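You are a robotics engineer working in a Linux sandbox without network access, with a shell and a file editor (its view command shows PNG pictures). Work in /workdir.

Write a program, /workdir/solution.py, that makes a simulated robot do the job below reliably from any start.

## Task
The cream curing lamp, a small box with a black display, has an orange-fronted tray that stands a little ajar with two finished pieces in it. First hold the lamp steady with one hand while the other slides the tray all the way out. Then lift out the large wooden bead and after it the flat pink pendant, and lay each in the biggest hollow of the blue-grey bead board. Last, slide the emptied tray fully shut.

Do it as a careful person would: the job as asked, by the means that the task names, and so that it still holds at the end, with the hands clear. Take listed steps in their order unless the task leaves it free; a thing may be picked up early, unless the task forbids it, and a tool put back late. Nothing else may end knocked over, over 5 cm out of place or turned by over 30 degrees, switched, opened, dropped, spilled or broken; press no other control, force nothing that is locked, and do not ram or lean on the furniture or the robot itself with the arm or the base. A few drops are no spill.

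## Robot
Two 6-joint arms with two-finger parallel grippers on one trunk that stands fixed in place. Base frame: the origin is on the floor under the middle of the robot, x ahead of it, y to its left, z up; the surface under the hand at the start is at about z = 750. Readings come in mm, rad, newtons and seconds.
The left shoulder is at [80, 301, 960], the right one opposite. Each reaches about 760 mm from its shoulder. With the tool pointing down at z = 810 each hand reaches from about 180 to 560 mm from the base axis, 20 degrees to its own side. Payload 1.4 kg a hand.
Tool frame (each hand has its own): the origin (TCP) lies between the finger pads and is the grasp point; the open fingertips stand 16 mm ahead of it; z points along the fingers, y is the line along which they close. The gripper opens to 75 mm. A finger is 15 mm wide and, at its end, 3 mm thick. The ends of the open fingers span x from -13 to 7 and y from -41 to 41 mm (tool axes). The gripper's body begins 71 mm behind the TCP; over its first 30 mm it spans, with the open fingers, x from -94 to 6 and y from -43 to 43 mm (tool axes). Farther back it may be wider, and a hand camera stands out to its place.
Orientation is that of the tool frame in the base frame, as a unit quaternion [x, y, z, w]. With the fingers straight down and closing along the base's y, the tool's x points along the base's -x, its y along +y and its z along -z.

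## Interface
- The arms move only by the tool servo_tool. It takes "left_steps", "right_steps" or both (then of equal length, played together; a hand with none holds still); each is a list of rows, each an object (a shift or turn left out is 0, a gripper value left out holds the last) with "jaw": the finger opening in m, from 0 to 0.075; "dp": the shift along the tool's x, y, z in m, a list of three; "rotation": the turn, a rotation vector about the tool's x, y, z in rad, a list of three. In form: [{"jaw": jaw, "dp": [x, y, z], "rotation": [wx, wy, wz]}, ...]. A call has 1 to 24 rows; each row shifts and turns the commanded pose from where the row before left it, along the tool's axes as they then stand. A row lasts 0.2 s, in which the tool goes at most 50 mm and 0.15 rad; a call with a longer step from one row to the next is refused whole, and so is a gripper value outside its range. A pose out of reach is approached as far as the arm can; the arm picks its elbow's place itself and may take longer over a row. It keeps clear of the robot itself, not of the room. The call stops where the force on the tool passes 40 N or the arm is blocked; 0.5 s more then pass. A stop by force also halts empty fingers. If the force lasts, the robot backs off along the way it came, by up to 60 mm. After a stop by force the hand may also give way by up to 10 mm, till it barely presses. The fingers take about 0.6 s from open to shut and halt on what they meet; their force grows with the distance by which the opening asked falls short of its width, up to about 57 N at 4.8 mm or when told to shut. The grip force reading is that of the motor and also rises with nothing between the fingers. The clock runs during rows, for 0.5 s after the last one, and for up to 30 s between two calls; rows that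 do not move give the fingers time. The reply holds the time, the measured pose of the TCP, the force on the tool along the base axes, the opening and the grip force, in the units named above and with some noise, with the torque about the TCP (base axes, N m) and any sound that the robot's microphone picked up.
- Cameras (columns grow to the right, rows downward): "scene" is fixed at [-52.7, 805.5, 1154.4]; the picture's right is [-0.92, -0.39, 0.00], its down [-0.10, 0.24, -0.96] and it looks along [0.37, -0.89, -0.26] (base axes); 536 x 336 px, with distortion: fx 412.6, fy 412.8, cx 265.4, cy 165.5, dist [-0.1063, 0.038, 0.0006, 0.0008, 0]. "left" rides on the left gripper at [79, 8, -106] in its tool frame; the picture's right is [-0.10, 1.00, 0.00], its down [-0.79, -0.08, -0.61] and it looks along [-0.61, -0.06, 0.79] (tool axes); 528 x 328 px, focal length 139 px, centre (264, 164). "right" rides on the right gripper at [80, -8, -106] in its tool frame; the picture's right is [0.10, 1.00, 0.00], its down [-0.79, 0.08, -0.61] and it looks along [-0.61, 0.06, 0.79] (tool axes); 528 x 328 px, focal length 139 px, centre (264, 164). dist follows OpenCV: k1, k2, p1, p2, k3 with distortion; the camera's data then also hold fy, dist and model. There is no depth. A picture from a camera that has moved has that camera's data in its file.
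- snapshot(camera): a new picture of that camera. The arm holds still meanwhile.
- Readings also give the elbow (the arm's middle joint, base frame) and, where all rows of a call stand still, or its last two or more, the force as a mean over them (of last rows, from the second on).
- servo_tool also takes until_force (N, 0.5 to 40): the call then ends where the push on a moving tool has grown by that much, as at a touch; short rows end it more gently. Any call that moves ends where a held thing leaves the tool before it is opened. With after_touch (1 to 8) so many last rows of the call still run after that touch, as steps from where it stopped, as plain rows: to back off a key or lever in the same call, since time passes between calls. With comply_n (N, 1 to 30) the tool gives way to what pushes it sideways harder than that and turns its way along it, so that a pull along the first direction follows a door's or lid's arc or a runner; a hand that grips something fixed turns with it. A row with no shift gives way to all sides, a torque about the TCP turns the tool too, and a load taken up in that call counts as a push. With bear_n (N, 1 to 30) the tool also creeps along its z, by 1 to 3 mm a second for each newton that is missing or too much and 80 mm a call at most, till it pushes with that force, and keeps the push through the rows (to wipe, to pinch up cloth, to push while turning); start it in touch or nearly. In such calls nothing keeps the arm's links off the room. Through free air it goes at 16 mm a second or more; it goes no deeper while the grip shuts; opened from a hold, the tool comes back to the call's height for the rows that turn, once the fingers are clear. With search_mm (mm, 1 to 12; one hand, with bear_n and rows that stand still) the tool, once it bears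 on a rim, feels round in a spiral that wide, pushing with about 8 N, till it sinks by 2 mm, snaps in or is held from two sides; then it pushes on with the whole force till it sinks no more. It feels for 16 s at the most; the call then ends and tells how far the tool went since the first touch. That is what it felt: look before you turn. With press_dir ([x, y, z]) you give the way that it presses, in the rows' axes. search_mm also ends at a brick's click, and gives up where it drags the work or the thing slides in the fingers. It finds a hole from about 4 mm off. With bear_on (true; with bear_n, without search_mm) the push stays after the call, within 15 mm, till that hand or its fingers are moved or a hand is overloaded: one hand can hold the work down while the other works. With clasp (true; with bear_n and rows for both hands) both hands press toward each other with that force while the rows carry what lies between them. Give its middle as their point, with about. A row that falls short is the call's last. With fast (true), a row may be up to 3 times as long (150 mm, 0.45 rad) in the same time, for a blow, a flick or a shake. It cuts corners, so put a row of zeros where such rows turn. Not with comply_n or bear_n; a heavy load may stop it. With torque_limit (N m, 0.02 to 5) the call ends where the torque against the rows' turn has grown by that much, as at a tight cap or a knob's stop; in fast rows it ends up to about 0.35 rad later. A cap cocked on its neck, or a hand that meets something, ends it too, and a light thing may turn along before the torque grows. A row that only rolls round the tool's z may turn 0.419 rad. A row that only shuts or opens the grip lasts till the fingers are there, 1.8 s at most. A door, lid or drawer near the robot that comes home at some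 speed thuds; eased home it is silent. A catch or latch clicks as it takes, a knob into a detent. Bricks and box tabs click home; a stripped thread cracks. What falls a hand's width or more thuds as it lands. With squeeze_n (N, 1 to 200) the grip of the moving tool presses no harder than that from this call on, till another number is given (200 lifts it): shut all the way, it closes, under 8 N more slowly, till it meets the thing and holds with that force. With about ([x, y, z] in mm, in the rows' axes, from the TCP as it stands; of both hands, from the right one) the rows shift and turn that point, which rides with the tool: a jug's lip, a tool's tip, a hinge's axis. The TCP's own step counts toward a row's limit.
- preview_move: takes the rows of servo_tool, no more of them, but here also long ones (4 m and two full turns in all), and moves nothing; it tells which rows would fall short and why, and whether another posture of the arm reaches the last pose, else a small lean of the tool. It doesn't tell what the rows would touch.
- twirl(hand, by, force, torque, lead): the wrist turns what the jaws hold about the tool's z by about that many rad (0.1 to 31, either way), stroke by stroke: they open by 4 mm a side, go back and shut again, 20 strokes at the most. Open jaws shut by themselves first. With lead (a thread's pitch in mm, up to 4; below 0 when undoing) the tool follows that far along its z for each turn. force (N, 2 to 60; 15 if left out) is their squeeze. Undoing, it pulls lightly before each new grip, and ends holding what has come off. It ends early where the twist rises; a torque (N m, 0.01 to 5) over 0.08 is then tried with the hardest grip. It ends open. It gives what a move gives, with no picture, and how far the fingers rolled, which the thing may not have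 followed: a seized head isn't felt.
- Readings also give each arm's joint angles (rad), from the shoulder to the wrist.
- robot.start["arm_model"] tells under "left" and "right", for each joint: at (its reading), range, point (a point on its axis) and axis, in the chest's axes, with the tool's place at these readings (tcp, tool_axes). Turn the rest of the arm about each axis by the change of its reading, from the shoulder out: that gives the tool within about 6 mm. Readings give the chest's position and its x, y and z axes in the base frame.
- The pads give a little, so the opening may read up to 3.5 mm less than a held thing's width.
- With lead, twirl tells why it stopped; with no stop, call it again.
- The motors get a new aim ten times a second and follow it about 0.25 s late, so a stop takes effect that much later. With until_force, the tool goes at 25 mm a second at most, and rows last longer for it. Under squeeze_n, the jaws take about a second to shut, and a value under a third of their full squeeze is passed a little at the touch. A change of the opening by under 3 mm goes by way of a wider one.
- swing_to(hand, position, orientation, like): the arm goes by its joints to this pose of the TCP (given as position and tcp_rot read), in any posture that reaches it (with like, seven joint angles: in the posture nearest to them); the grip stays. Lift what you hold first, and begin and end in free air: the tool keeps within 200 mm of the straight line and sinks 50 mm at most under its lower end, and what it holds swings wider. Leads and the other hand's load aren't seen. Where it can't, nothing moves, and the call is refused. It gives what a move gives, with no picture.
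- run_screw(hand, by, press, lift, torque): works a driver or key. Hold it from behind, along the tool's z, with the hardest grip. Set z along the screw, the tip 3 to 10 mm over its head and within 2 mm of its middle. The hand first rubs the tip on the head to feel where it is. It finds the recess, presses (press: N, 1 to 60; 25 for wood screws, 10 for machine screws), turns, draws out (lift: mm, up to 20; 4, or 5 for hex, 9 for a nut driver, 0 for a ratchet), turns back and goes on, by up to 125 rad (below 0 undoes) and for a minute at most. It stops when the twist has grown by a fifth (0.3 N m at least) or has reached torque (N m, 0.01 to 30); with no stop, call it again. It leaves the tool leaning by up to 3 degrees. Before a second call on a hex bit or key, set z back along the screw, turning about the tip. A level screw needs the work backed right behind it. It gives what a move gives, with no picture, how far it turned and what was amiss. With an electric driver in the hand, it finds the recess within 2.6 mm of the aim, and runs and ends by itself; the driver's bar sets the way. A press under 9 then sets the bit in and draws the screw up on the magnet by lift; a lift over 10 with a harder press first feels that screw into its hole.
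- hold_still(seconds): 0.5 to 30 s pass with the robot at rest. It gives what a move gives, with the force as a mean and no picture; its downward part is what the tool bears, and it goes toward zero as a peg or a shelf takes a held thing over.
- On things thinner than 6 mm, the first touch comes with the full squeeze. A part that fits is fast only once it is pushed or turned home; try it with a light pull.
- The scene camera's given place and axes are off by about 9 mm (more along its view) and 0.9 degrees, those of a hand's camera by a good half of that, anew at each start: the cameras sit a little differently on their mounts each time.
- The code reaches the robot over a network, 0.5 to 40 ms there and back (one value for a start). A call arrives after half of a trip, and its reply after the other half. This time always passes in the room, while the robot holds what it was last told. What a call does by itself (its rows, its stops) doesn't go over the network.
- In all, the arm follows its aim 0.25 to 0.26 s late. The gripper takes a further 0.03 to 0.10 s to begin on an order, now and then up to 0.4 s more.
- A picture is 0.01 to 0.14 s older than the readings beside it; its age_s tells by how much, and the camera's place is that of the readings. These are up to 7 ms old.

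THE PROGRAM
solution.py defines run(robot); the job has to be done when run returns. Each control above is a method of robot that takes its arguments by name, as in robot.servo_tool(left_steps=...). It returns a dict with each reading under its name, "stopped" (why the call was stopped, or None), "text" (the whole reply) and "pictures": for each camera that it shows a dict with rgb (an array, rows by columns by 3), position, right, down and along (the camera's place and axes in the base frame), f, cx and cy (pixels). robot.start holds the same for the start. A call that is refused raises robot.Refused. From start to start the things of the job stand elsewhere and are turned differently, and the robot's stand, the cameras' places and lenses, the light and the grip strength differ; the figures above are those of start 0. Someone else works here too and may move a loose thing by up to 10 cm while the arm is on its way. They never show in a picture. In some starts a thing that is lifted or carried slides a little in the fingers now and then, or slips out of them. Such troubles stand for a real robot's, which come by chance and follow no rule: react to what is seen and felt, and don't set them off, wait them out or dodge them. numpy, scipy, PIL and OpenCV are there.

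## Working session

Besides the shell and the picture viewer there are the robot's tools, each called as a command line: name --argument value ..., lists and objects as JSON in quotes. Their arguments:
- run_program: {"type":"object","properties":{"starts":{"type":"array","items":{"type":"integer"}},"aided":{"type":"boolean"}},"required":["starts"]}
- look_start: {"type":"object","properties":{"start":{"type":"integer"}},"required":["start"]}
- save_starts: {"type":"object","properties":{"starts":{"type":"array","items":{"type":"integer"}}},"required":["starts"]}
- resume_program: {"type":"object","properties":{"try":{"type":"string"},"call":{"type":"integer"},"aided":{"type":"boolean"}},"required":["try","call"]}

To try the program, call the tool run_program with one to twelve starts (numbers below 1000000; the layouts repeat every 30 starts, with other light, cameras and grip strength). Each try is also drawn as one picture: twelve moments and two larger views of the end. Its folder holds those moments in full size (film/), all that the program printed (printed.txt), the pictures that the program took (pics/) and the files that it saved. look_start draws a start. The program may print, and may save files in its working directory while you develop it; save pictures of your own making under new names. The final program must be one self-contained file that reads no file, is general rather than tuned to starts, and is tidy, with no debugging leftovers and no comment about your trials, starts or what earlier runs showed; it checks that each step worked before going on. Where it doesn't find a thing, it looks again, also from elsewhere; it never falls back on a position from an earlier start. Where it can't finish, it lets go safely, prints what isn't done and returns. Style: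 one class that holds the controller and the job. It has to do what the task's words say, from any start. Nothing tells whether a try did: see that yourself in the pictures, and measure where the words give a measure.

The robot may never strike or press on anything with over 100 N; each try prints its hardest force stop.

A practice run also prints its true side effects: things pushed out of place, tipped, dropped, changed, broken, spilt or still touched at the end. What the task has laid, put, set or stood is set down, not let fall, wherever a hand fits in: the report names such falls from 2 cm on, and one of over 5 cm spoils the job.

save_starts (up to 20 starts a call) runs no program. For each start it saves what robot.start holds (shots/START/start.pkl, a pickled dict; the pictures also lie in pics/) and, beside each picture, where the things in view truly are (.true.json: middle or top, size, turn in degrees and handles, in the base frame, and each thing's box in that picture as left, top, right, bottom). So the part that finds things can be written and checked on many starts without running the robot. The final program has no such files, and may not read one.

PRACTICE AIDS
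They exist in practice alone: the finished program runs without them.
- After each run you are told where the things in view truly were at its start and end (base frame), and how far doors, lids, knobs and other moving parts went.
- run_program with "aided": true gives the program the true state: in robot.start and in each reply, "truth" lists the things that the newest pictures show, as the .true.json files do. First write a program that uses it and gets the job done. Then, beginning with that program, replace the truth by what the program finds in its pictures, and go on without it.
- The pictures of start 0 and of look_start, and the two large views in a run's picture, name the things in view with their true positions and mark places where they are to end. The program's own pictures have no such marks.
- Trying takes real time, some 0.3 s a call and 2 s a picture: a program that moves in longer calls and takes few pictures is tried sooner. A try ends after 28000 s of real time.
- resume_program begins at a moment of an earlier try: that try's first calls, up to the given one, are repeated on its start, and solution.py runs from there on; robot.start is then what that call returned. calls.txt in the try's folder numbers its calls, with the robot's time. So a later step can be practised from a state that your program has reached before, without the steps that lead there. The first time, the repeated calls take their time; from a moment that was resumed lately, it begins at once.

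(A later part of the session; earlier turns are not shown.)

View /tmp/a.png

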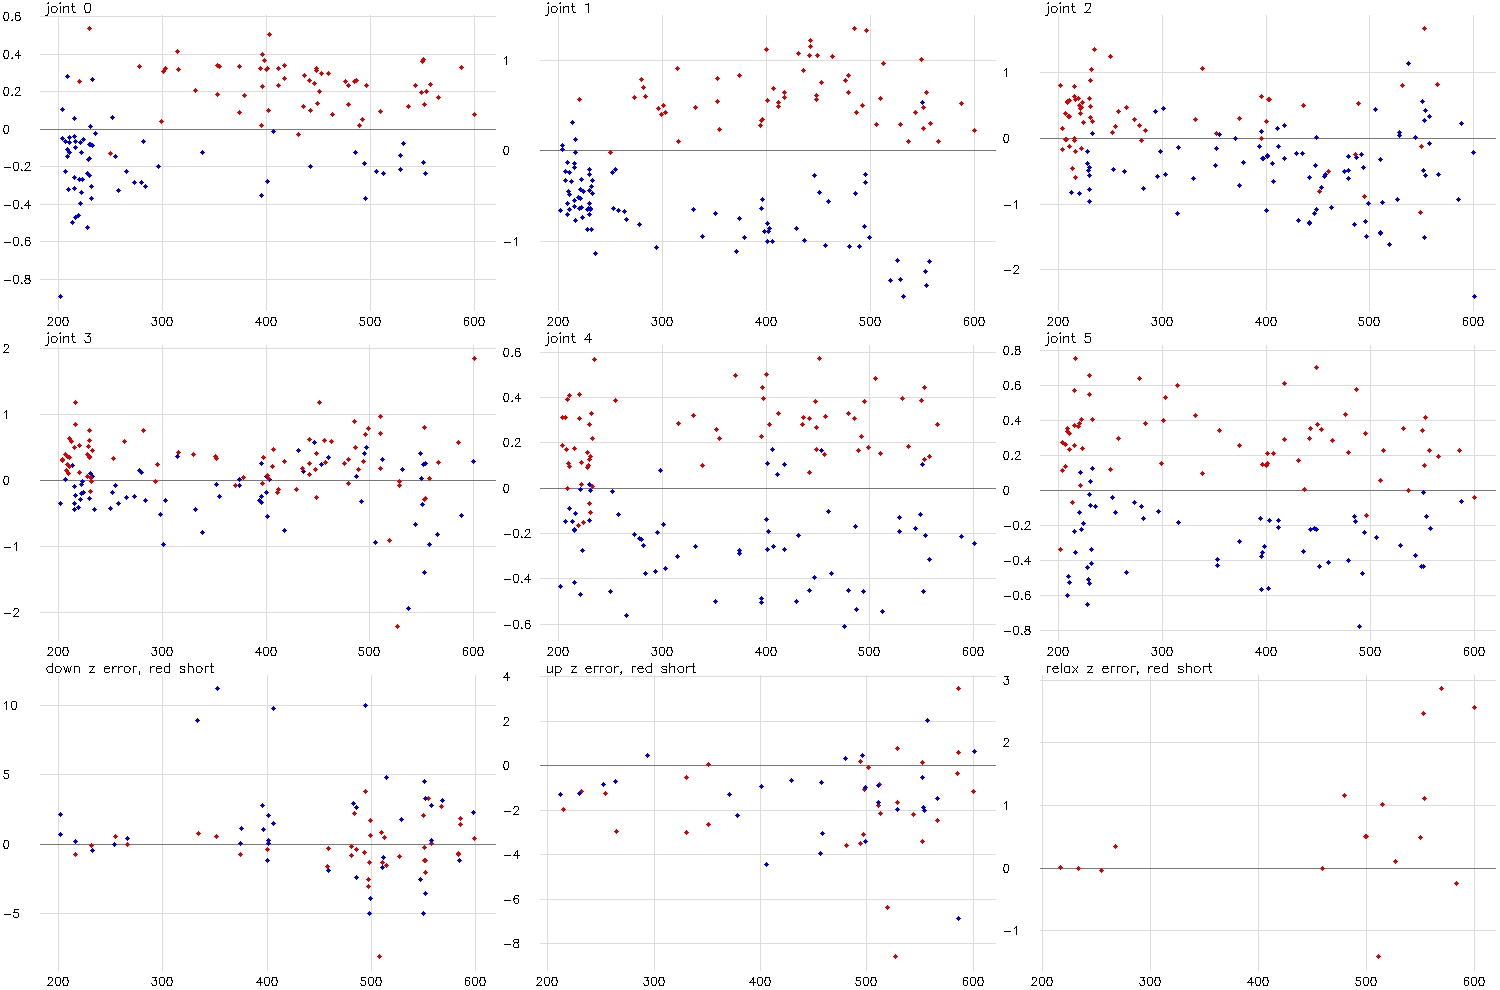

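```bash
cd /workdir/src && wc -l *.py && cat a_head.py b_geom.py
```

```text
   64 a_head.py
  192 b_geom.py
  309 c_vision.py
  238 d_est.py
  222 e_move.py
  241 f_tray.py
  251 g_piece.py
    4 z_tail.py
 1521 total
"""Open the curing lamp's tray, lay its bead and pendant in the bead board, and shut it again.

Known outlines (fingers, lamp, board) are fitted to the pictures.  A Kalman filter turns these
fits into the places of the lamp and the board and into the errors of joints and camera mounts.
Hand poses come from a random search over reach and clearance.  Units are mm and rad.
"""
from types import SimpleNamespace

import cv2
import numpy as np
from scipy.ndimage import gaussian_filter1d, map_coordinates
from scipy.spatial.transform import Rotation

DEG = np.pi / 180
TABLE = 750.0
HANDS = ("left", "right")
OTHER = {"left": "right", "right": "left"}
JOINTS = [0, 1, 3, 4, 5, 6]

# The beam that carries the arms, and the post that it sits on.
BEAM = np.array([[-90.0, -440.0, 788.0], [152.0, 440.0, 854.0]])
POST = np.array([[-45.0, -40.0, 0.0], [45.0, 40.0, 1600.0]])

# Lamp frame: on the table under the lamp's middle; the tray slides out along -y.
LAMP_TOP = 79.0
DISPLAY_FRAME = (-50.35, 6.39, -43.34, -16.54)
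DISPLAY = (-46.37, 2.33, -39.27, -20.73)
LAMP_MARKS = [(-22.0, -30.0, LAMP_TOP + 1), (40.0, -30.0, LAMP_TOP + 1), (0.0, 40.0, LAMP_TOP + 1)]
START_KEY = (40.0, -30.0, 9.16)
SCREWS = [(x, y, 3.9) for x in (-63.05, 63.05) for y in (-48.0, 48.0)]
LAMP_BODY = np.array([[-75.0, -60.0, 0.0], [75.0, 60.0, LAMP_TOP]])
PANEL = np.array([[-64.2, -64.16, 11.8], [64.2, -60.84, 57.1]])
KNOB = np.array([[-8.0, -85.0, 26.0], [8.0, -64.0, 42.0]])
PAN = np.array([[-57.0, -61.0, 11.0], [57.0, 45.0, 20.0]])
TRAY_FLOOR = 14.0
TRAY_STROKE = 95.0

# Board frame: on the table under the board's middle; the hollows lie toward +y.
BOARD_TOP = 15.0
BOARD = (-135.0, 135.0, -93.5, 93.5)
BIG_HOLLOW = (-58.5, 58.5, -1.4, 77.9)
SMALL_HOLLOWS = [(*x, *y) for x in ((-119.5, -63.0), (63.0, 119.5)) for y in ((-1.0, 40.1), (44.7, 86.0))]
GROOVES = (-122.0, 122.0, -74.2, -21.3)
HOLLOW_FLOOR = 4.0
BIG_FLOOR = (-54.5, 54.5, 13.8, 75.8)
TOPS = {"lamp": LAMP_TOP, "board": BOARD_TOP}

# Width; height and radius of the coloured part; how far above its rest the fingertips aim to grip it.
PIECES = {"bead": SimpleNamespace(width=19.0, middle=7.0, radius=9.2, lift=3.5),
          "pendant": SimpleNamespace(width=27.0, middle=4.0, radius=11.7, lift=0.5)}

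# Height of the fingertips on the way from place to place: above the lamp and the jars.
TRANSIT = TABLE + 108.0
# Where a hand camera sees best, past its fingers: the angle downward from its axis.
SIGHT = -0.47
HOOK_JAW = 40.0
SQUEEZE = 12.0
LEANS = np.linspace(-0.1, 0.6, 8)
# A plan that costs more than this is out of reach or too tight.
COST_LIMIT = 12.0

# Slices of the filter's state.
STATE = {"left joints": slice(0, 6), "right joints": slice(6, 12), "left": slice(12, 18),
         "right": slice(18, 24), "scene": slice(24, 30), "lamp": slice(30, 36), "board": slice(36, 42)}


# ---------------------------------------------------------------- geometry

def pose(x=0.0, y=0.0, z=0.0, yaw=0.0, pitch=0.0, roll=0.0):
    """4x4 poses from numbers or arrays."""
    v = np.stack(np.broadcast_arrays(x, y, z, yaw, pitch, roll), -1).astype(float)
    frames = np.zeros(v.shape[:-1] + (4, 4))
    turns = Rotation.from_euler("ZYX", v[..., 3:].reshape(-1, 3)).as_matrix()
    frames[..., :3, :3] = turns.reshape(v.shape[:-1] + (3, 3))
    frames[..., :3, 3] = v[..., :3]
    frames[..., 3, 3] = 1.0
    return frames


def from_axes(axes, origin):
    frame = pose(*origin)
    frame[:3, :3] = Rotation.from_matrix(np.transpose(axes)).as_matrix()
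    return frame


def from_twist(twist):
    return from_axes(Rotation.from_rotvec(twist[3:6]).as_matrix().T, twist[:3])


def twist_between(a, b):
    """Shift and rotation vector that lead from pose a to pose b, in a's axes."""
    step = np.linalg.solve(a, b)
    return np.r_[step[:3, 3], Rotation.from_matrix(step[:3, :3]).as_rotvec()]


def carry(frame, points):
    """Points given in a frame (or in a stack of frames), expressed in its parent."""
    points = np.asarray(points, float)
    origin = frame[..., :3, 3]
    return points @ np.swapaxes(frame[..., :3, :3], -1, -2) + (origin[..., None, :] if points.ndim > 1 else origin)


def local(frame, points):
    return (np.asarray(points, float) - frame[:3, 3]) @ frame[:3, :3]


def wrap(angle):
    return (angle + np.pi) % (2 * np.pi) - np.pi


def within(area, x, y, grow=0.0):
    return (x > area[0] - grow) & (x < area[1] + grow) & (y > area[2] - grow) & (y < area[3] + grow)


def block(area, bottom, top):
    return np.array([[area[0], area[2], bottom], [area[1], area[3], top]])


def resting(on, thing, x, y, z):
    """A place for a piece: what it lies on, and where in that thing's frame."""
    return SimpleNamespace(on=on, thing=thing, at=np.array([x, y, z], float), loop=None)


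def slid(box, travel):
    return box - [0.0, travel, 0.0]


def box_distance(points, box, rounding=0.0):
    """Signed distance of points from a box with rounded edges."""
    out = np.abs(points - box.mean(0)) - ((box[1] - box[0]) / 2 - rounding)
    return np.linalg.norm(np.maximum(out, 0), axis=-1) + np.minimum(out.max(-1), 0) - rounding


def behind_box(points, eye, box):
    """Whether the box stands between each point and the eye."""
    ray = eye - points + 1e-9
    a, b = (box[0] - points) / ray, (box[1] - points) / ray
    enter, leave = np.minimum(a, b).max(-1), np.maximum(a, b).min(-1)
    return (enter < leave) & (leave > 0.01) & (enter < 1)


# ---------------------------------------------------------------- arms

def arm_model(start, hand):
    model = start["arm_model"][hand]
    chest = from_axes(start["chest axes"], start["chest position"])
    points = carry(chest, np.array(model["point"])[JOINTS])
    axes = np.array(model["axis"])[JOINTS] @ chest[:3, :3].T
    axes /= np.linalg.norm(axes, axis=1, keepdims=True)
    screws = np.zeros((6, 4, 4))
    screws[:, :3, :3] = np.cross(np.eye(3), axes[:, None])
    screws[:, :3, 3] = np.cross(points, axes)
    return SimpleNamespace(at=np.array(model["at"])[JOINTS], limits=np.array(model["range"])[JOINTS].T,
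                           points=points, axes=axes, screws=screws, base=points[0, :2],
                           tool=chest @ from_axes(model["tool_axes"], model["tcp"]))


def forward(arm, q):
    """Tool pose, joint points and joint axes at the angles q (..., 6)."""
    frame = np.broadcast_to(np.eye(4), q.shape[:-1] + (4, 4))
    points, axes = [], []
    for i, screw in enumerate(arm.screws):
        points.append(carry(frame, arm.points[i]))
        axes.append(frame[..., :3, :3] @ arm.axes[i])
        angle = (q[..., i] - arm.at[i])[..., None, None]
        frame = frame @ (np.eye(4) + np.sin(angle) * screw + (1 - np.cos(angle)) * (screw @ screw))
    return frame @ arm.tool, np.stack(points, -2), np.stack(axes, -2)


def inverse(arm, goal, q=None, margin=0.0):
    """Joint angles for tool poses (..., 4, 4), and how far they miss."""
    if q is None:
        wrist = carry(goal, WRIST)[..., :2] - arm.base
        azimuth = np.arctan2(wrist[..., 1], wrist[..., 0])
        roll = wrap(azimuth - np.arctan2(-goal[..., 1, 0], -goal[..., 0, 0]))
        q = np.zeros(azimuth.shape + (6,)) + [0.0, 0.6, 1.3, 1.1, np.pi / 2, 0.0]
        q[..., 0], q[..., 5] = azimuth * arm.axes[0, 2], roll * arm.axes[0, 2]
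    for _ in range(14):
        q = np.clip(q, arm.limits[0] + margin, arm.limits[1] - margin)
        tool, points, axes = forward(arm, q)
        turn = np.cross(tool[..., :3, :3], goal[..., :3, :3], axis=-2).sum(-1) / 2
        error = np.concatenate([goal[..., :3, 3] - tool[..., :3, 3], 200 * turn], -1)
        rows = np.concatenate([np.cross(axes, tool[..., None, :3, 3] - points), 200 * axes], -1)
        step = np.linalg.solve(rows @ np.swapaxes(rows, -1, -2) + 60 * np.eye(6), rows @ error[..., None])[..., 0]
        reached, q = q, q + step / np.maximum(1, np.abs(step).max(-1, keepdims=True) / 0.4)
    return reached, np.linalg.norm(error, axis=-1)


def joint_lags(arm, q):
    """By how much the joints trail their command: by friction, either way, and by the arm's weight."""
    reach = np.linalg.norm(forward(arm, q)[0][:2, 3] - arm.base)
    drag = np.array([0.15, 0.15 + reach / 900, 0.05 + reach / 1600, 0.2, 0.25, 0.25])
    sag = np.array([0.0, 0.0, -reach / 2500, 0.0, 0.0, 0.0])
    return drag * DEG, sag * DEG


def eased(steps):
    """Shares of a way of so many steps that set off and arrive slowly."""
    return (1 - np.cos(np.linspace(0, np.pi, int(1.3 * steps) + 2)[1:])) / 2


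# Tool frame: the wrist centre, and the middle of the rounded fingertips.
WRIST = (-44.0, 0.0, -166.0)
TIP = (1.5, 0.0, 11.0)
TIP_RADIUS = 5.0
# Sections of a finger: z, x of its sloping edge, thickness.
FINGER = np.array([[16, -1, 2.5], [12, -4.2, 3], [4, -11.6, 4.2], [-6, -20.2, 5.8], [-16, -29.3, 8],
                   [-26, -39, 12], [-40, -60, 18], [-50, -90, 23], [-68, -90, 30]])
# Spheres (x, y, z, radius) that cover the gripper's body, the wrist and the camera.
HAND_SPHERES = np.array([[x, y, -73, 24] for x in (-72, -44, -16) for y in (-32, 0, 32)]
                        + [[-44, 0, -115, 35], [-44, 0, -150, 35], [10, 0, -133, 14], [35, 0, -133, 14],
                           [58, 0, -133, 14], [82, 0, -122, 27]], float)


def finger_points(jaw, count=16):
    """Points along the four long edges of both fingers, shaped (2, n, 3)."""
    z = 16 - 84 * np.linspace(0, 1, count) ** 1.7
    slope, thick = (np.interp(-z, -FINGER[:, 0], FINGER[:, i]) for i in (1, 2))
    flat = np.interp(z, [12, 16], [7, 4])
    finger = np.vstack([np.c_[x, jaw / 2 + y, z] for x in (flat, slope) for y in (0 * z, thick)])
    return np.stack([finger, finger * [1, -1, 1]])


def arm_spheres(arm, q):
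    """Centres and radii of spheres that cover an arm but for its fingertips."""
    tool, points, axes = forward(arm, q)
    shoulder, elbow, pitch = (points[..., i, :] for i in (1, 2, 3))
    links = [a + t * (b - a) for a, b in ((shoulder, elbow), (elbow, pitch)) for t in (0.25, 0.5, 0.75, 1.0)]
    motors = [carry(tool, WRIST) + reach * axes[..., 4, :] for reach in (0.0, 50.0)]
    centres = np.concatenate([carry(tool, HAND_SPHERES[:, :3]), np.stack(links + motors, -2)], -2)
    return centres, np.r_[HAND_SPHERES[:, 3], [40, 40, 40, 52, 42, 42, 42, 48], 42, 44]


def tool_pose(x, y, z, yaw, lean=0.0, tilt=0.0, point=TIP):
    """The tool with a point of it at x, y, z: fingers down, camera looking toward yaw, leaning that way."""
    return pose(x, y, z, yaw, -lean, tilt) @ np.diag([-1.0, 1, -1, 1]) @ pose(*(-np.array(point)))


def raised(goal, height=TRANSIT):
    """The tool straight above a pose, with its fingertips at that height."""
    return pose(z=height - carry(goal, TIP)[..., 2]) @ goal


def slant(goal):
    return np.arccos(np.clip(-goal[..., 2, 2], -1, 1))


def crowding(gap, wanted):
    """Cost of a clearance: none from the wanted gap on, too much at touch."""
    return 1.5 * COST_LIMIT * (np.maximum(wanted - gap, 0) / wanted) ** 2


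def sphere_gap(a, b):
    """Least distance between two sets of spheres (centres, radii)."""
    squares = (a[0] ** 2).sum(-1)[..., None] + (b[0] ** 2).sum(-1) - 2 * a[0] @ b[0].T
    return (np.sqrt(np.maximum(squares, 0)) - a[1][:, None] - b[1]).min((-1, -2))
```

```bash
cd /workdir/src && cat e_move.py
```

```text
    # ------------------------------------------------------------ moving

    def follow(self, hand, path, jaw=None, slack=False):
        """Run through joint angles, leading each joint by the lag that its friction causes unless it is to go slack."""
        arm, q = self.arms[hand], self.joints[hand]
        if self.command[hand] is None:
            self.take_command(hand)
        drag, sag = joint_lags(arm, q)
        side = self.sides[hand]
        extra = np.clip(self.command[hand] - q - sag - side * drag, -drag, drag)
        aim, rows = forward(arm, self.command[hand])[0], []
        for target in np.asarray(path) - self.offsets(hand):
            drag, sag = joint_lags(arm, target)
            turned = np.clip(side + 4 * (target - q) / drag, -1, 1)
            extra = extra * np.exp(-np.abs(target - q) / (15 * DEG) - 0.35 * np.abs(turned - side))
            side, q = turned * (not slack), target
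            lag = sag + side * drag + extra * (not slack)
            goal = forward(arm, q + lag)[0]
            step = twist_between(aim, goal)
            for left in range(int(max(np.linalg.norm(step[:3]) / 48, np.linalg.norm(step[3:]) / 0.145)) + 1, 0, -1):
                step = twist_between(aim, goal) / left
                rows.append({"dp": (step[:3] / 1000).tolist(), "rotation": step[3:].tolist()})
                aim = aim @ from_twist(step)
        before = self.joints[hand], self.command[hand], self.sides[hand]  #DEV
        if jaw is not None and not self.holds(hand):
            rows[0]["jaw"] = jaw / 1000
        self.command[hand] = None
        for first in range(0, len(rows), 24):
            reply = self.call("servo_tool", **{hand + "_steps": rows[first:first + 24]})
            if reply["stopped"]:
                raise RuntimeError(f"the {hand} hand was stopped: {reply['stopped']}")
            if "out of reach" in reply["text"]:
                self.margin += 8.0
                raise RuntimeError(f"the {hand} arm could not follow its way")
        self.command[hand], self.sides[hand] = q + lag, side
        self.note4(hand, before, np.asarray(path) - self.offsets(hand), slack)  #DEV

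    def take_command(self, hand):
        """Set the arm's commanded pose, unknown at the start and after a stop, to a known one."""
        q = self.joints[hand]
        here = forward(self.arms[hand], q)[0]
        try:
            self.call("swing_to", hand=hand, position=here[:3, 3].tolist(), like=np.insert(q, 2, 0.0).tolist(),
                      orientation=Rotation.from_matrix(here[:3, :3]).as_quat().tolist())
        except self.robot.Refused as refusal:
            print(f"The {hand} arm goes on from its measured pose: {refusal}")
        self.command[hand], self.sides[hand] = q, np.zeros(6)

    def relax(self, hand):
        """Stop leading the joints, so that the hand stays where it is and presses on nothing."""
        self.follow(hand, [self.angles(hand)], slack=True)

    def holds(self, hand):
        return self.held is not None and self.held.hand == hand

    def miss(self, hand, goal):
        """The way from the fingertips to where the goal has them."""
        return carry(goal, TIP) - carry(self.tool(hand), TIP)

    def move(self, hand, goal, step=20.0, tolerance=None, jaw=None):
        """Go straight to a pose in rows of the given length; then correct till it is met within the tolerance."""
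        for _ in range(6 if tolerance else 1):
            here = self.tool(hand)
            way = twist_between(here, goal)
            shares = eased(max(np.linalg.norm(way[:3]) / step, np.linalg.norm(way[3:]) / 0.1))
            poses = np.array([here @ from_twist(way * share) for share in shares])
            path, short = inverse(self.arms[hand], poses, np.tile(self.angles(hand), (len(poses), 1)), 0.03)
            if short.max() > 5:
                raise RuntimeError(f"the {hand} hand cannot reach its goal")
            self.follow(hand, path, jaw)
            jaw = None
            if tolerance and np.linalg.norm(self.miss(hand, goal)) < tolerance:
                break
        if tolerance and np.linalg.norm(self.miss(hand, goal)) > tolerance + 5:
            self.command[hand] = None
            raise RuntimeError(f"the {hand} hand does not settle at its goal")

    def rise(self, hand):
        """Lift the hand to the transit height: straight up, or drawing in if the arm is too short for that."""
        here, arm = self.tool(hand), self.arms[hand]
        if carry(here, TIP)[2] < TRANSIT - 8:
            goals = pose(*np.outer(arm.base - here[:2, 3], [0, 0.03, 0.06, 0.1])) @ raised(here)
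            short = inverse(arm, goals, np.tile(self.angles(hand), (len(goals), 1)), 0.03)[1]
            self.move(hand, goals[np.argmax(short < 2)], 12)

    def go(self, hand, goal, jaw=None):
        """Go by the joints to a pose at transit height or above, on a way that bends round the other arm."""
        def path(bend, shares):
            return start + (end - start) * shares[:, None] + bend[..., None, :] * np.sin(np.pi * shares)[:, None]

        def cost(*bend):
            bend = np.stack(bend, -1)
            q = path(bend, np.linspace(0, 1, 16)[1:-1])
            spheres = arm_spheres(arm, q)
            lowest = np.minimum((spheres[0][..., 2] - spheres[1]).min(-1), carry(forward(arm, q)[0], TIP)[..., 2])
            total = crowding(sphere_gap(spheres, other), 45) + crowding(self.frame_gap(hand, q), self.margin)
            total += crowding(lowest - TRANSIT + 30, 25) + crowding(np.minimum(q - arm.limits[0], arm.limits[1] - q).min(-1), 0.04)
            return (total.mean(-1) + total.max(-1)) / 2 + (bend ** 2).sum(-1)

        self.rise(hand)
        arm, start = self.arms[hand], self.angles(hand)
        end, short = inverse(arm, goal, margin=0.05)
        if short > 5:
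            raise RuntimeError(f"the {hand} hand cannot reach its goal")
        other, bend = arm_spheres(self.arms[OTHER[hand]], self.angles(OTHER[hand])), np.zeros(6)
        total = cost(*bend)
        if total > 0.3:
            widest = np.array([0.5, 0.7, 0.7, 0.4, 0.01, 0.8])
            other_bend, other_total = self.search(cost, -widest, widest, 300)
            self.say('bend', hand, total, other_total, other_bend)  #DEV
            if other_total < total:
                bend, total = other_bend, other_total
        if total > COST_LIMIT:
            raise RuntimeError(f"the {hand} hand has no free way to its goal")
        q = path(bend, np.linspace(0, 1, 40))
        lengths = (np.linalg.norm(np.diff(points, axis=0), axis=1).sum() for points in (forward(arm, q)[0][:, :3, 3] / 40, q / 0.13))
        self.follow(hand, path(bend, eased(max(lengths) + 1)), jaw)
        if np.linalg.norm(self.miss(hand, goal)) > 25:
            self.command[hand] = None
            raise RuntimeError(f"the {hand} hand fell short of its goal")

    def park(self, hand):
        """Tuck the hand in at its own side, high above the table."""
        x, y = self.arms[hand].base
        goal = tool_pose(x + 190, y + 120 * np.sign(y), TABLE + 230, 0.56 * np.sign(y), 0.15)
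        if np.linalg.norm(self.miss(hand, goal)) > 20:
            self.go(hand, goal, jaw=75)

    def grip(self, hand, jaw, **options):
        self.call("servo_tool", **{hand + "_steps": [{"jaw": min(jaw, 75) / 1000}]}, **options)

    # ------------------------------------------------------------ planning

    def search(self, cost, low, high, count=800):
        """The parameters between low and high that cost least, and their cost."""
        low, high = np.array(low, float), np.array(high, float)
        trials = self.rng.uniform(low, high, (count, len(low)))
        costs = cost(*trials.T)
        for spread in (0.15, 0.1, 0.06, 0.04, 0.02):
            best = np.argsort(costs)[:12]
            more = np.repeat(trials[best], 12, 0)
            more = np.clip(more + spread * (high - low) * self.rng.normal(size=more.shape), low, high)
            trials, costs = np.r_[trials[best], more], np.r_[costs[best], cost(*more.T)]
        return trials[costs.argmin()], costs.min()

    def frame_gap(self, hand, q):
        """How far the hand stays outside the room that the robot keeps round its beam, post and shoulder."""
        arm = self.arms[hand]
        tool = forward(arm, q)[0]
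        centres, radii = carry(tool, HAND_SPHERES[:, :3]), HAND_SPHERES[:, 3]
        shoulder = np.hypot(np.linalg.norm(centres[..., :2] - arm.base, axis=-1), np.maximum(centres[..., 2] - 1000, 0))
        body = np.min([box_distance(centres, BEAM) - 10, box_distance(centres, POST) - 10, shoulder - 48], 0) - radii
        fingers = box_distance(carry(tool, finger_points(75, 6).reshape(-1, 3)), BEAM) - 8
        return np.minimum(body.min(-1), fingers.min(-1))

    def lamp_gap(self, points, radii, travel):
        """Least distance of spheres from the lamp's body, and from the tray's front."""
        points = local(self.frame("lamp"), points)
        front = np.minimum(box_distance(points, slid(PANEL, travel)), box_distance(points, slid(KNOB, travel), 5))
        return (box_distance(points, LAMP_BODY, 6) - radii).min(-1), (front - radii).min(-1)

    def strain(self, hand, goal, travel=None, other=None):
        """Cost of tool poses for reach and for the room round the hand's body and camera."""
        q, short = inverse(self.arms[hand], goal, margin=0.09)
        spheres = arm_spheres(self.arms[hand], q)
        cost = np.where(short > 0.5, COST_LIMIT + short, 0) + 5 * np.maximum(0.9 - q[..., 2], 0) ** 2
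        cost += crowding(self.frame_gap(hand, q), self.margin)
        cost += 0.3 * crowding((spheres[0][..., 2] - spheres[1]).min(-1) - TABLE, 70)
        if travel is not None:
            cost += crowding(np.minimum(*self.lamp_gap(*spheres, travel)), 12)
        if other is not None:
            cost += crowding(sphere_gap(spheres, other) + 5, 50)
        return cost

    def hidden(self, point, eyes):
        """Whether the beam, the lamp or the tray's front hides a point from the eyes."""
        hidden = behind_box(point, eyes, BEAM)
        if "lamp" in self.found:
            point, eyes = local(self.frame("lamp"), point), local(self.frame("lamp"), eyes)
            for box in (LAMP_BODY, slid(PANEL, self.travel)):
                grown = box + [[-12, -12, 0], [12, 12, 0]]
                hidden |= behind_box(point, eyes, grown if box_distance(point, grown) > 0 else box - [0, 0, 1])
        return hidden

    def blindness(self, hand, tools, points):
        """Cost of tool poses for each of the points that the hand's camera would not show."""
        eyes = tools @ self.mounts[hand]
        total = 0.0
        for point in points:
            right, down, ahead = np.einsum("...i,...ij->j...", point - eyes[..., :3, 3], eyes[..., :3, :3])
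            off = np.maximum(np.abs(np.arctan2(down, ahead) - SIGHT) - 0.3, np.abs(np.arctan2(right, ahead)) - 0.9)
            total += np.maximum(np.clip(off / 0.12, 0, 1), self.hidden(point, eyes[..., :3, 3]))
        return total / len(points)

    def look_at(self, hands, points, distance, avoid=()):
        """Take a picture of some points from about that distance, from as steeply above as one of the hands can."""
        def goal(x, y, z, yaw, lean):
            return tool_pose(middle[0] + x, middle[1] + y, z, yaw, lean)

        def cost(*v):
            tool = goal(*v)
            eye = tool @ self.mounts[hand]
            ray = middle - eye[:, :3, 3]
            right, down, ahead = np.einsum("ni,nij->jn", ray, eye[:, :3, :3])
            length = np.linalg.norm(ray, axis=1)
            total = 25 * (np.arctan2(down, ahead) - SIGHT) ** 2 + 6 * np.arctan2(right, ahead) ** 2
            total += 12 * np.log(length / distance) ** 2 + 3 * np.arccos(-ray[:, 2] / length) ** 2
            total += 0.1 * (3 - np.einsum("nij,ij->n", tool[:, :3, :3], self.tool(hand)[:3, :3]))
            for earlier in avoid:
                total += 4 * np.exp(-((eye[:, :3, 3] - earlier) ** 2).sum(1) / 90 ** 2)
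            return total + 6 * self.blindness(hand, tool, points) + self.strain(hand, tool)

        middle = np.mean(points, 0)
        options = {}
        for hand in hands:
            best, total = self.search(cost, (-260, -260, TRANSIT, -np.pi, -0.15), (200, 260, TABLE + 300, np.pi, 0.6))
            options[hand] = total + 0.003 * np.linalg.norm(self.miss(hand, goal(*best))), goal(*best)
        hand = min(options, key=lambda hand: options[hand][0])
        self.park(OTHER[hand])
        self.go(hand, options[hand][1], jaw=75)
        return self.snapshot(hand)
```

```bash
cd /workdir/src && cat f_tray.py
```

```text
    # ------------------------------------------------------------ finding the lamp and the board

    def free_hands(self):
        return [hand for hand in HANDS if not self.holds(hand)]

    def survey(self, thing):
        """Search the table for the lamp or the board, first where a picture hinted at it."""
        spots = [(430, 100), (450, -160), (300, -350), (560, 180), (560, -20), (300, 330), (500, -380), (300, 0)]
        spots.sort(key=lambda spot: spot[1] * (1 if thing == "board" else -1))
        eyes = []
        for spot in spots + spots[:4]:
            if thing in self.found:
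                return
            score, hint = max(self.hints[thing], key=lambda hint: hint[0], default=(0, None))
            self.hints[thing].clear()
            point = hint if score > 8 and len(eyes) % 3 < 2 else np.array([*spot, TABLE])
            view = self.look_at(self.free_hands(), [point], 340, eyes)
            eyes.append(self.eye(view)[:3, 3])
            self.observe(view, thing)
        if thing not in self.found:
            raise RuntimeError(f"the {thing} was not found")

    def inspect(self, thing, hands=None):
        """Measure the board, or the lamp and its tray, from close by; look from elsewhere if need be."""
        eyes = []
        for distance in (215, 280, 340, 240):
            self.survey(thing)
            front = [(x, PANEL[0, 1] - self.travel - 1, z) for x, z in ((-55, 56), (0, 40), (55, 56))]
            marks = LAMP_MARKS + front if thing == "lamp" else [(0, 15, BOARD_TOP)]
            view = self.look_at(hands or self.free_hands(), carry(self.frame(thing), marks),
                                distance + 40 * (thing == "board"), eyes)
            eyes.append(self.eye(view)[:3, 3])
            fit = self.observe(view, thing)
            if fit and fit.sure and (thing == "board" or fit.travel is not None or hands):
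                return
            if not fit and len(eyes) == 3:
                self.found.discard(thing)
        raise RuntimeError(f"the {thing} was not seen clearly")

    def find_things(self):
        views = [self.make_view(camera, picture) for camera, picture in self.first_pictures.items()]
        self.first_pictures = {}
        for thing in ("lamp", "board"):
            for view in views:
                self.observe(view, thing)
        self.inspect("board")
        # Both hands work at the lamp, so both cameras have to have seen it.
        for hand in ("right", "left"):
            self.inspect("lamp", [hand])
        return True

    def stays(self, thing, hand):
        """Check by a new picture that the lamp or the board still stands where the plan has it."""
        marks = np.array([[-60, 0, 0], [60, 0, 0]])
        before = carry(self.frame(thing), marks)
        if not any(self.observe(self.snapshot(camera), thing) for camera in (hand, "scene", OTHER[hand])):
            raise RuntimeError(f"the {thing} is not to be seen where it was")
        if np.linalg.norm(carry(self.frame(thing), marks) - before, axis=1).max() > 15:
            raise RuntimeError(f"the {thing} is no longer where it was")

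    # ------------------------------------------------------------ the tray

    def hook_poses(self, v, travel):
        """Poses in which one finger dips in behind the tray's front, and has drawn it all the way out."""
        x, gap, yaw, lean, tilt, swing = v
        point = (TIP[0], np.sign(np.cos(yaw)) * HOOK_JAW / 2, TIP[2])
        point = np.broadcast_arrays(*point)
        inside = tool_pose(x, PANEL[1, 1] - travel + gap, 47, yaw, lean, tilt, point)
        outside = tool_pose(x, PANEL[1, 1] - TRAY_STROKE, 47, yaw, lean, tilt + swing, point)
        # A tilted finger meets the front's top edge before its tip does.
        outside[..., 1, 3] += np.maximum(0, 10 * outside[..., 1, 2] / -outside[..., 2, 2])
        return self.frame("lamp") @ inside, self.frame("lamp") @ outside

    def plan_opening(self):
        """Choose the hand that pulls, its hook, and where and how the other presses on the lamp."""
        lamp, travel, plans = self.frame("lamp"), self.travel, []
        fingers = finger_points(HOOK_JAW).reshape(-1, 3)

        def hook_cost(*v):
            inside, outside = self.hook_poses(v, travel)
            cost = 0.5 * (v[0] / 40) ** 2 + 4 * (v[2] - heading) ** 2 + 2 * v[3] ** 2 + 6 * v[4] ** 2 + 3 * v[5] ** 2
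            gap = np.min([self.lamp_gap(carry(pose(z=up) @ inside, fingers), 0, travel) for up in (0, 8, 25)], (0, 1))
            cost += crowding(gap, 5) + 0.1 * crowding(gap, 8)
            return cost + np.max([self.strain(puller, inside, travel), self.strain(puller, outside, TRAY_STROKE),
                                  *(self.strain(puller, raised(end)) for end in (inside, outside))], 0)

        def hold_cost(x, y, yaw, lean, tilt):
            hold = lamp @ tool_pose(x, y, LAMP_TOP + TIP_RADIUS, yaw, lean, tilt)
            cost = (x ** 2 + (y - 20) ** 2) / 50 ** 2 + 5 * slant(hold) ** 2
            cost += crowding(np.hypot(x - START_KEY[0], y - START_KEY[1]) - 20, 20)
            return cost + np.maximum(self.strain(OTHER[puller], hold, travel, swept),
                                     self.strain(OTHER[puller], raised(hold, TRANSIT + 10), None, swept))

        for puller in HANDS:
            for heading in (0, np.pi):
                hook, cost = self.search(hook_cost, (-42, 2, heading - 0.4, -0.2, -0.3, -0.3),
                                         (42, max(min(travel - 4, 14), 3), heading + 0.4, 0.55, 0.3, 0.3))
                if cost < COST_LIMIT:
                    ends = np.array(self.hook_poses(hook, travel))
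                    q = inverse(self.arms[puller], np.r_[ends, raised(ends)])[0]
                    centres, radii = arm_spheres(self.arms[puller], q)
                    swept = centres.reshape(-1, 3), np.tile(radii, 4)
                    hold, more = self.search(hold_cost, (-58, -8, -np.pi, -0.3, -0.55), (58, 43, np.pi, 0.6, 0.55))
                    plans.append(SimpleNamespace(cost=cost + more, puller=puller, holder=OTHER[puller], hook=hook,
                                                 hold=tool_pose(*hold[:2], LAMP_TOP + TIP_RADIUS, *hold[2:])))
        if not plans:
            raise RuntimeError("the tray is out of reach")
        return min(plans, key=lambda plan: plan.cost)

    def hold_lamp(self, hand, hold):
        """Press the shut fingertips on the lamp's top."""
        self.go(hand, raised(self.frame("lamp") @ hold, TRANSIT + 10), jaw=75)
        self.stays("lamp", hand)
        goal = self.frame("lamp") @ hold
        self.grip(hand, 0)
        self.move(hand, pose(z=14) @ goal, 10, tolerance=3)
        self.move(hand, pose(z=-12) @ goal, 4)
        self.note2('hold', hand, goal)  #DEV
        if abs(self.miss(hand, goal)[2]) > 6:
            raise RuntimeError("the hand does not rest on the lamp")

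    def push_on(self, hand, goal, way, beyond):
        """Slide the tray to where the goal has the fingers, and lean on its stop by aiming beyond."""
        self.move(hand, goal, 5)
        self.move(hand, pose(*(way * beyond)) @ goal, 2.5)
        self.note2('leaned', hand, goal)  #DEV

    def pull_tray(self):
        """Hold the lamp with one hand, and draw the tray out with a finger of the other."""
        plan = self.plan_opening()
        self.say('plan', plan.cost, plan.puller, plan.hook, plan.hold[:3, 3], slant(plan.hold))  #DEV
        hand = plan.puller
        self.park(hand)
        self.hold_lamp(plan.holder, plan.hold)
        self.go(hand, raised(self.hook_poses(plan.hook, self.travel)[0]), jaw=HOOK_JAW)
        self.stays("lamp", hand)
        self.move(hand, pose(z=32) @ self.hook_poses(plan.hook, self.travel)[0], 12)
        self.observe(self.snapshot(hand), "lamp", search=False)
        inside, outside = self.hook_poses(plan.hook, self.travel)
        self.move(hand, pose(z=22) @ inside, 6, tolerance=2)
        self.move(hand, inside, 5)
        self.note2('hook', hand, inside)  #DEV
        if np.linalg.norm(self.miss(hand, inside)) > 7:
            raise RuntimeError("the finger did not get in behind the tray's front")
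        way = -self.frame("lamp")[:3, 1]
        under_way = inside @ from_twist(twist_between(inside, outside) * min(0.8, 24 / (TRAY_STROKE - self.travel)))
        self.move(hand, under_way, 4)
        self.note2('under way', hand, under_way)  #DEV
        if self.miss(hand, under_way) @ way > 10:
            self.relax(hand)
            raise RuntimeError("the tray does not slide")
        for beyond in (6, 12):
            self.push_on(hand, outside, way, beyond)
            if self.miss(hand, outside) @ way < 0:
                break
        self.travel = TRAY_STROKE
        self.move(hand, pose(*(-6 * way)) @ outside, 3)
        self.rise(hand)
        self.move(plan.holder, pose(z=10) @ self.frame("lamp") @ plan.hold, 4)
        self.rise(plan.holder)
        self.park(plan.holder)

    def open_tray(self):
        """Pull the tray out unless it is seen to be; true in that case."""
        self.inspect("lamp")
        if self.travel > TRAY_STROKE - 2.5:
            return True
        self.pull_tray()
        return False

    def push_pose(self, x, z, yaw, lean, tilt, travel):
        """The shut fingers against the outside of the tray's front, in the lamp's frame."""
        tool = tool_pose(x, 0, z, yaw, lean, tilt)
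        points = carry(tool, finger_points(0, 30).reshape(-1, 3))
        before = (points[..., 2] < PANEL[1, 2] + 1) & (np.abs(points[..., 0]) < PANEL[1, 0] + 1)
        tool[..., 1, 3] += PANEL[0, 1] - travel - np.where(before, points[..., 1], -99).max(-1)
        return tool

    def plan_shutting(self):
        lamp, travel, plans = self.frame("lamp"), self.travel, []
        fingers = finger_points(0, 30).reshape(-1, 3)

        def ends(x, z, yaw, lean, tilt, more_lean, more_tilt):
            return self.push_pose(x, z, yaw, lean + more_lean, tilt + more_tilt, travel), self.push_pose(x, z, yaw, lean, tilt, 0)

        def cost(*v):
            out, shut = ends(*v)
            total = (v[0] / 60) ** 2 + 2 * slant(shut) ** 2 + 3 * (v[5] ** 2 + v[6] ** 2) + ((v[1] - 38) / 15) ** 2
            points = carry(shut, fingers)
            shielded = (points[..., 2] < PANEL[1, 2] + 6) & (np.abs(points[..., 0]) < PANEL[1, 0] + 1)
            total += crowding(np.where(shielded, 99, box_distance(points, LAMP_BODY, 6)).min(1), 7)
            total += ((PANEL[0, 1] - carry(shut, TIP)[:, 1]) / 12) ** 2
            total += 3 * self.blindness(hand, raised(lamp @ pose(y=-14) @ out), carry(lamp, LAMP_MARKS))
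            for tool, at in ((out, travel), (shut, 0)):
                total += crowding(box_distance(carry(tool, fingers), slid(KNOB, at)).min(1), 6)
            return total + np.max([self.strain(hand, lamp @ pose(y=-14) @ out, travel), self.strain(hand, lamp @ shut, 0),
                                   *(self.strain(hand, raised(lamp @ pose(y=-14) @ end)) for end in (out, shut))], 0)

        for hand in HANDS:
            v, total = self.search(cost, (-48, 30, -np.pi, -0.25, -0.45, -0.3, -0.3), (48, 46, np.pi, 0.5, 0.45, 0.3, 0.3))
            plans.append((total, hand, *ends(*v)))
            self.say('shut plan', total, hand, v)  #DEV
        total, *plan = min(plans, key=lambda plan: plan[0])
        if total > COST_LIMIT:
            raise RuntimeError("the tray's front is out of reach")
        return plan

    def push_tray(self):
        """Ease the tray home with the shut fingers."""
        hand, out, shut = self.plan_shutting()
        self.park(OTHER[hand])
        clear = pose(y=-14)
        self.go(hand, raised(self.frame("lamp") @ clear @ out), jaw=75)
        self.stays("lamp", hand)
        lamp = self.frame("lamp")
        self.grip(hand, 0)
        self.move(hand, pose(z=36) @ lamp @ clear @ out, 12, tolerance=4)
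        self.move(hand, lamp @ clear @ out, 8)
        self.note2('front', hand, lamp @ clear @ out)  #DEV
        if self.miss(hand, lamp @ clear @ out)[2] < -8:
            raise RuntimeError("the fingers did not get down before the tray's front")
        self.travel = 0.0
        for beyond in (5, 10):
            self.push_on(hand, lamp @ shut, lamp[:3, 1], beyond)
            if self.miss(hand, lamp @ shut) @ lamp[:3, 1] < 0:
                break
        self.move(hand, lamp @ clear @ shut, 5)
        self.rise(hand)

    def shut_tray(self):
        """Push the tray in unless it is seen to be shut; true in that case."""
        self.inspect("lamp")
        if self.travel < 1.5:
            return True
        self.push_tray()
        return False

    def note2(self, *a): pass  #DEV
    def say(self, *a): pass  #DEV
    def note4(self, *a): pass  #DEV
```

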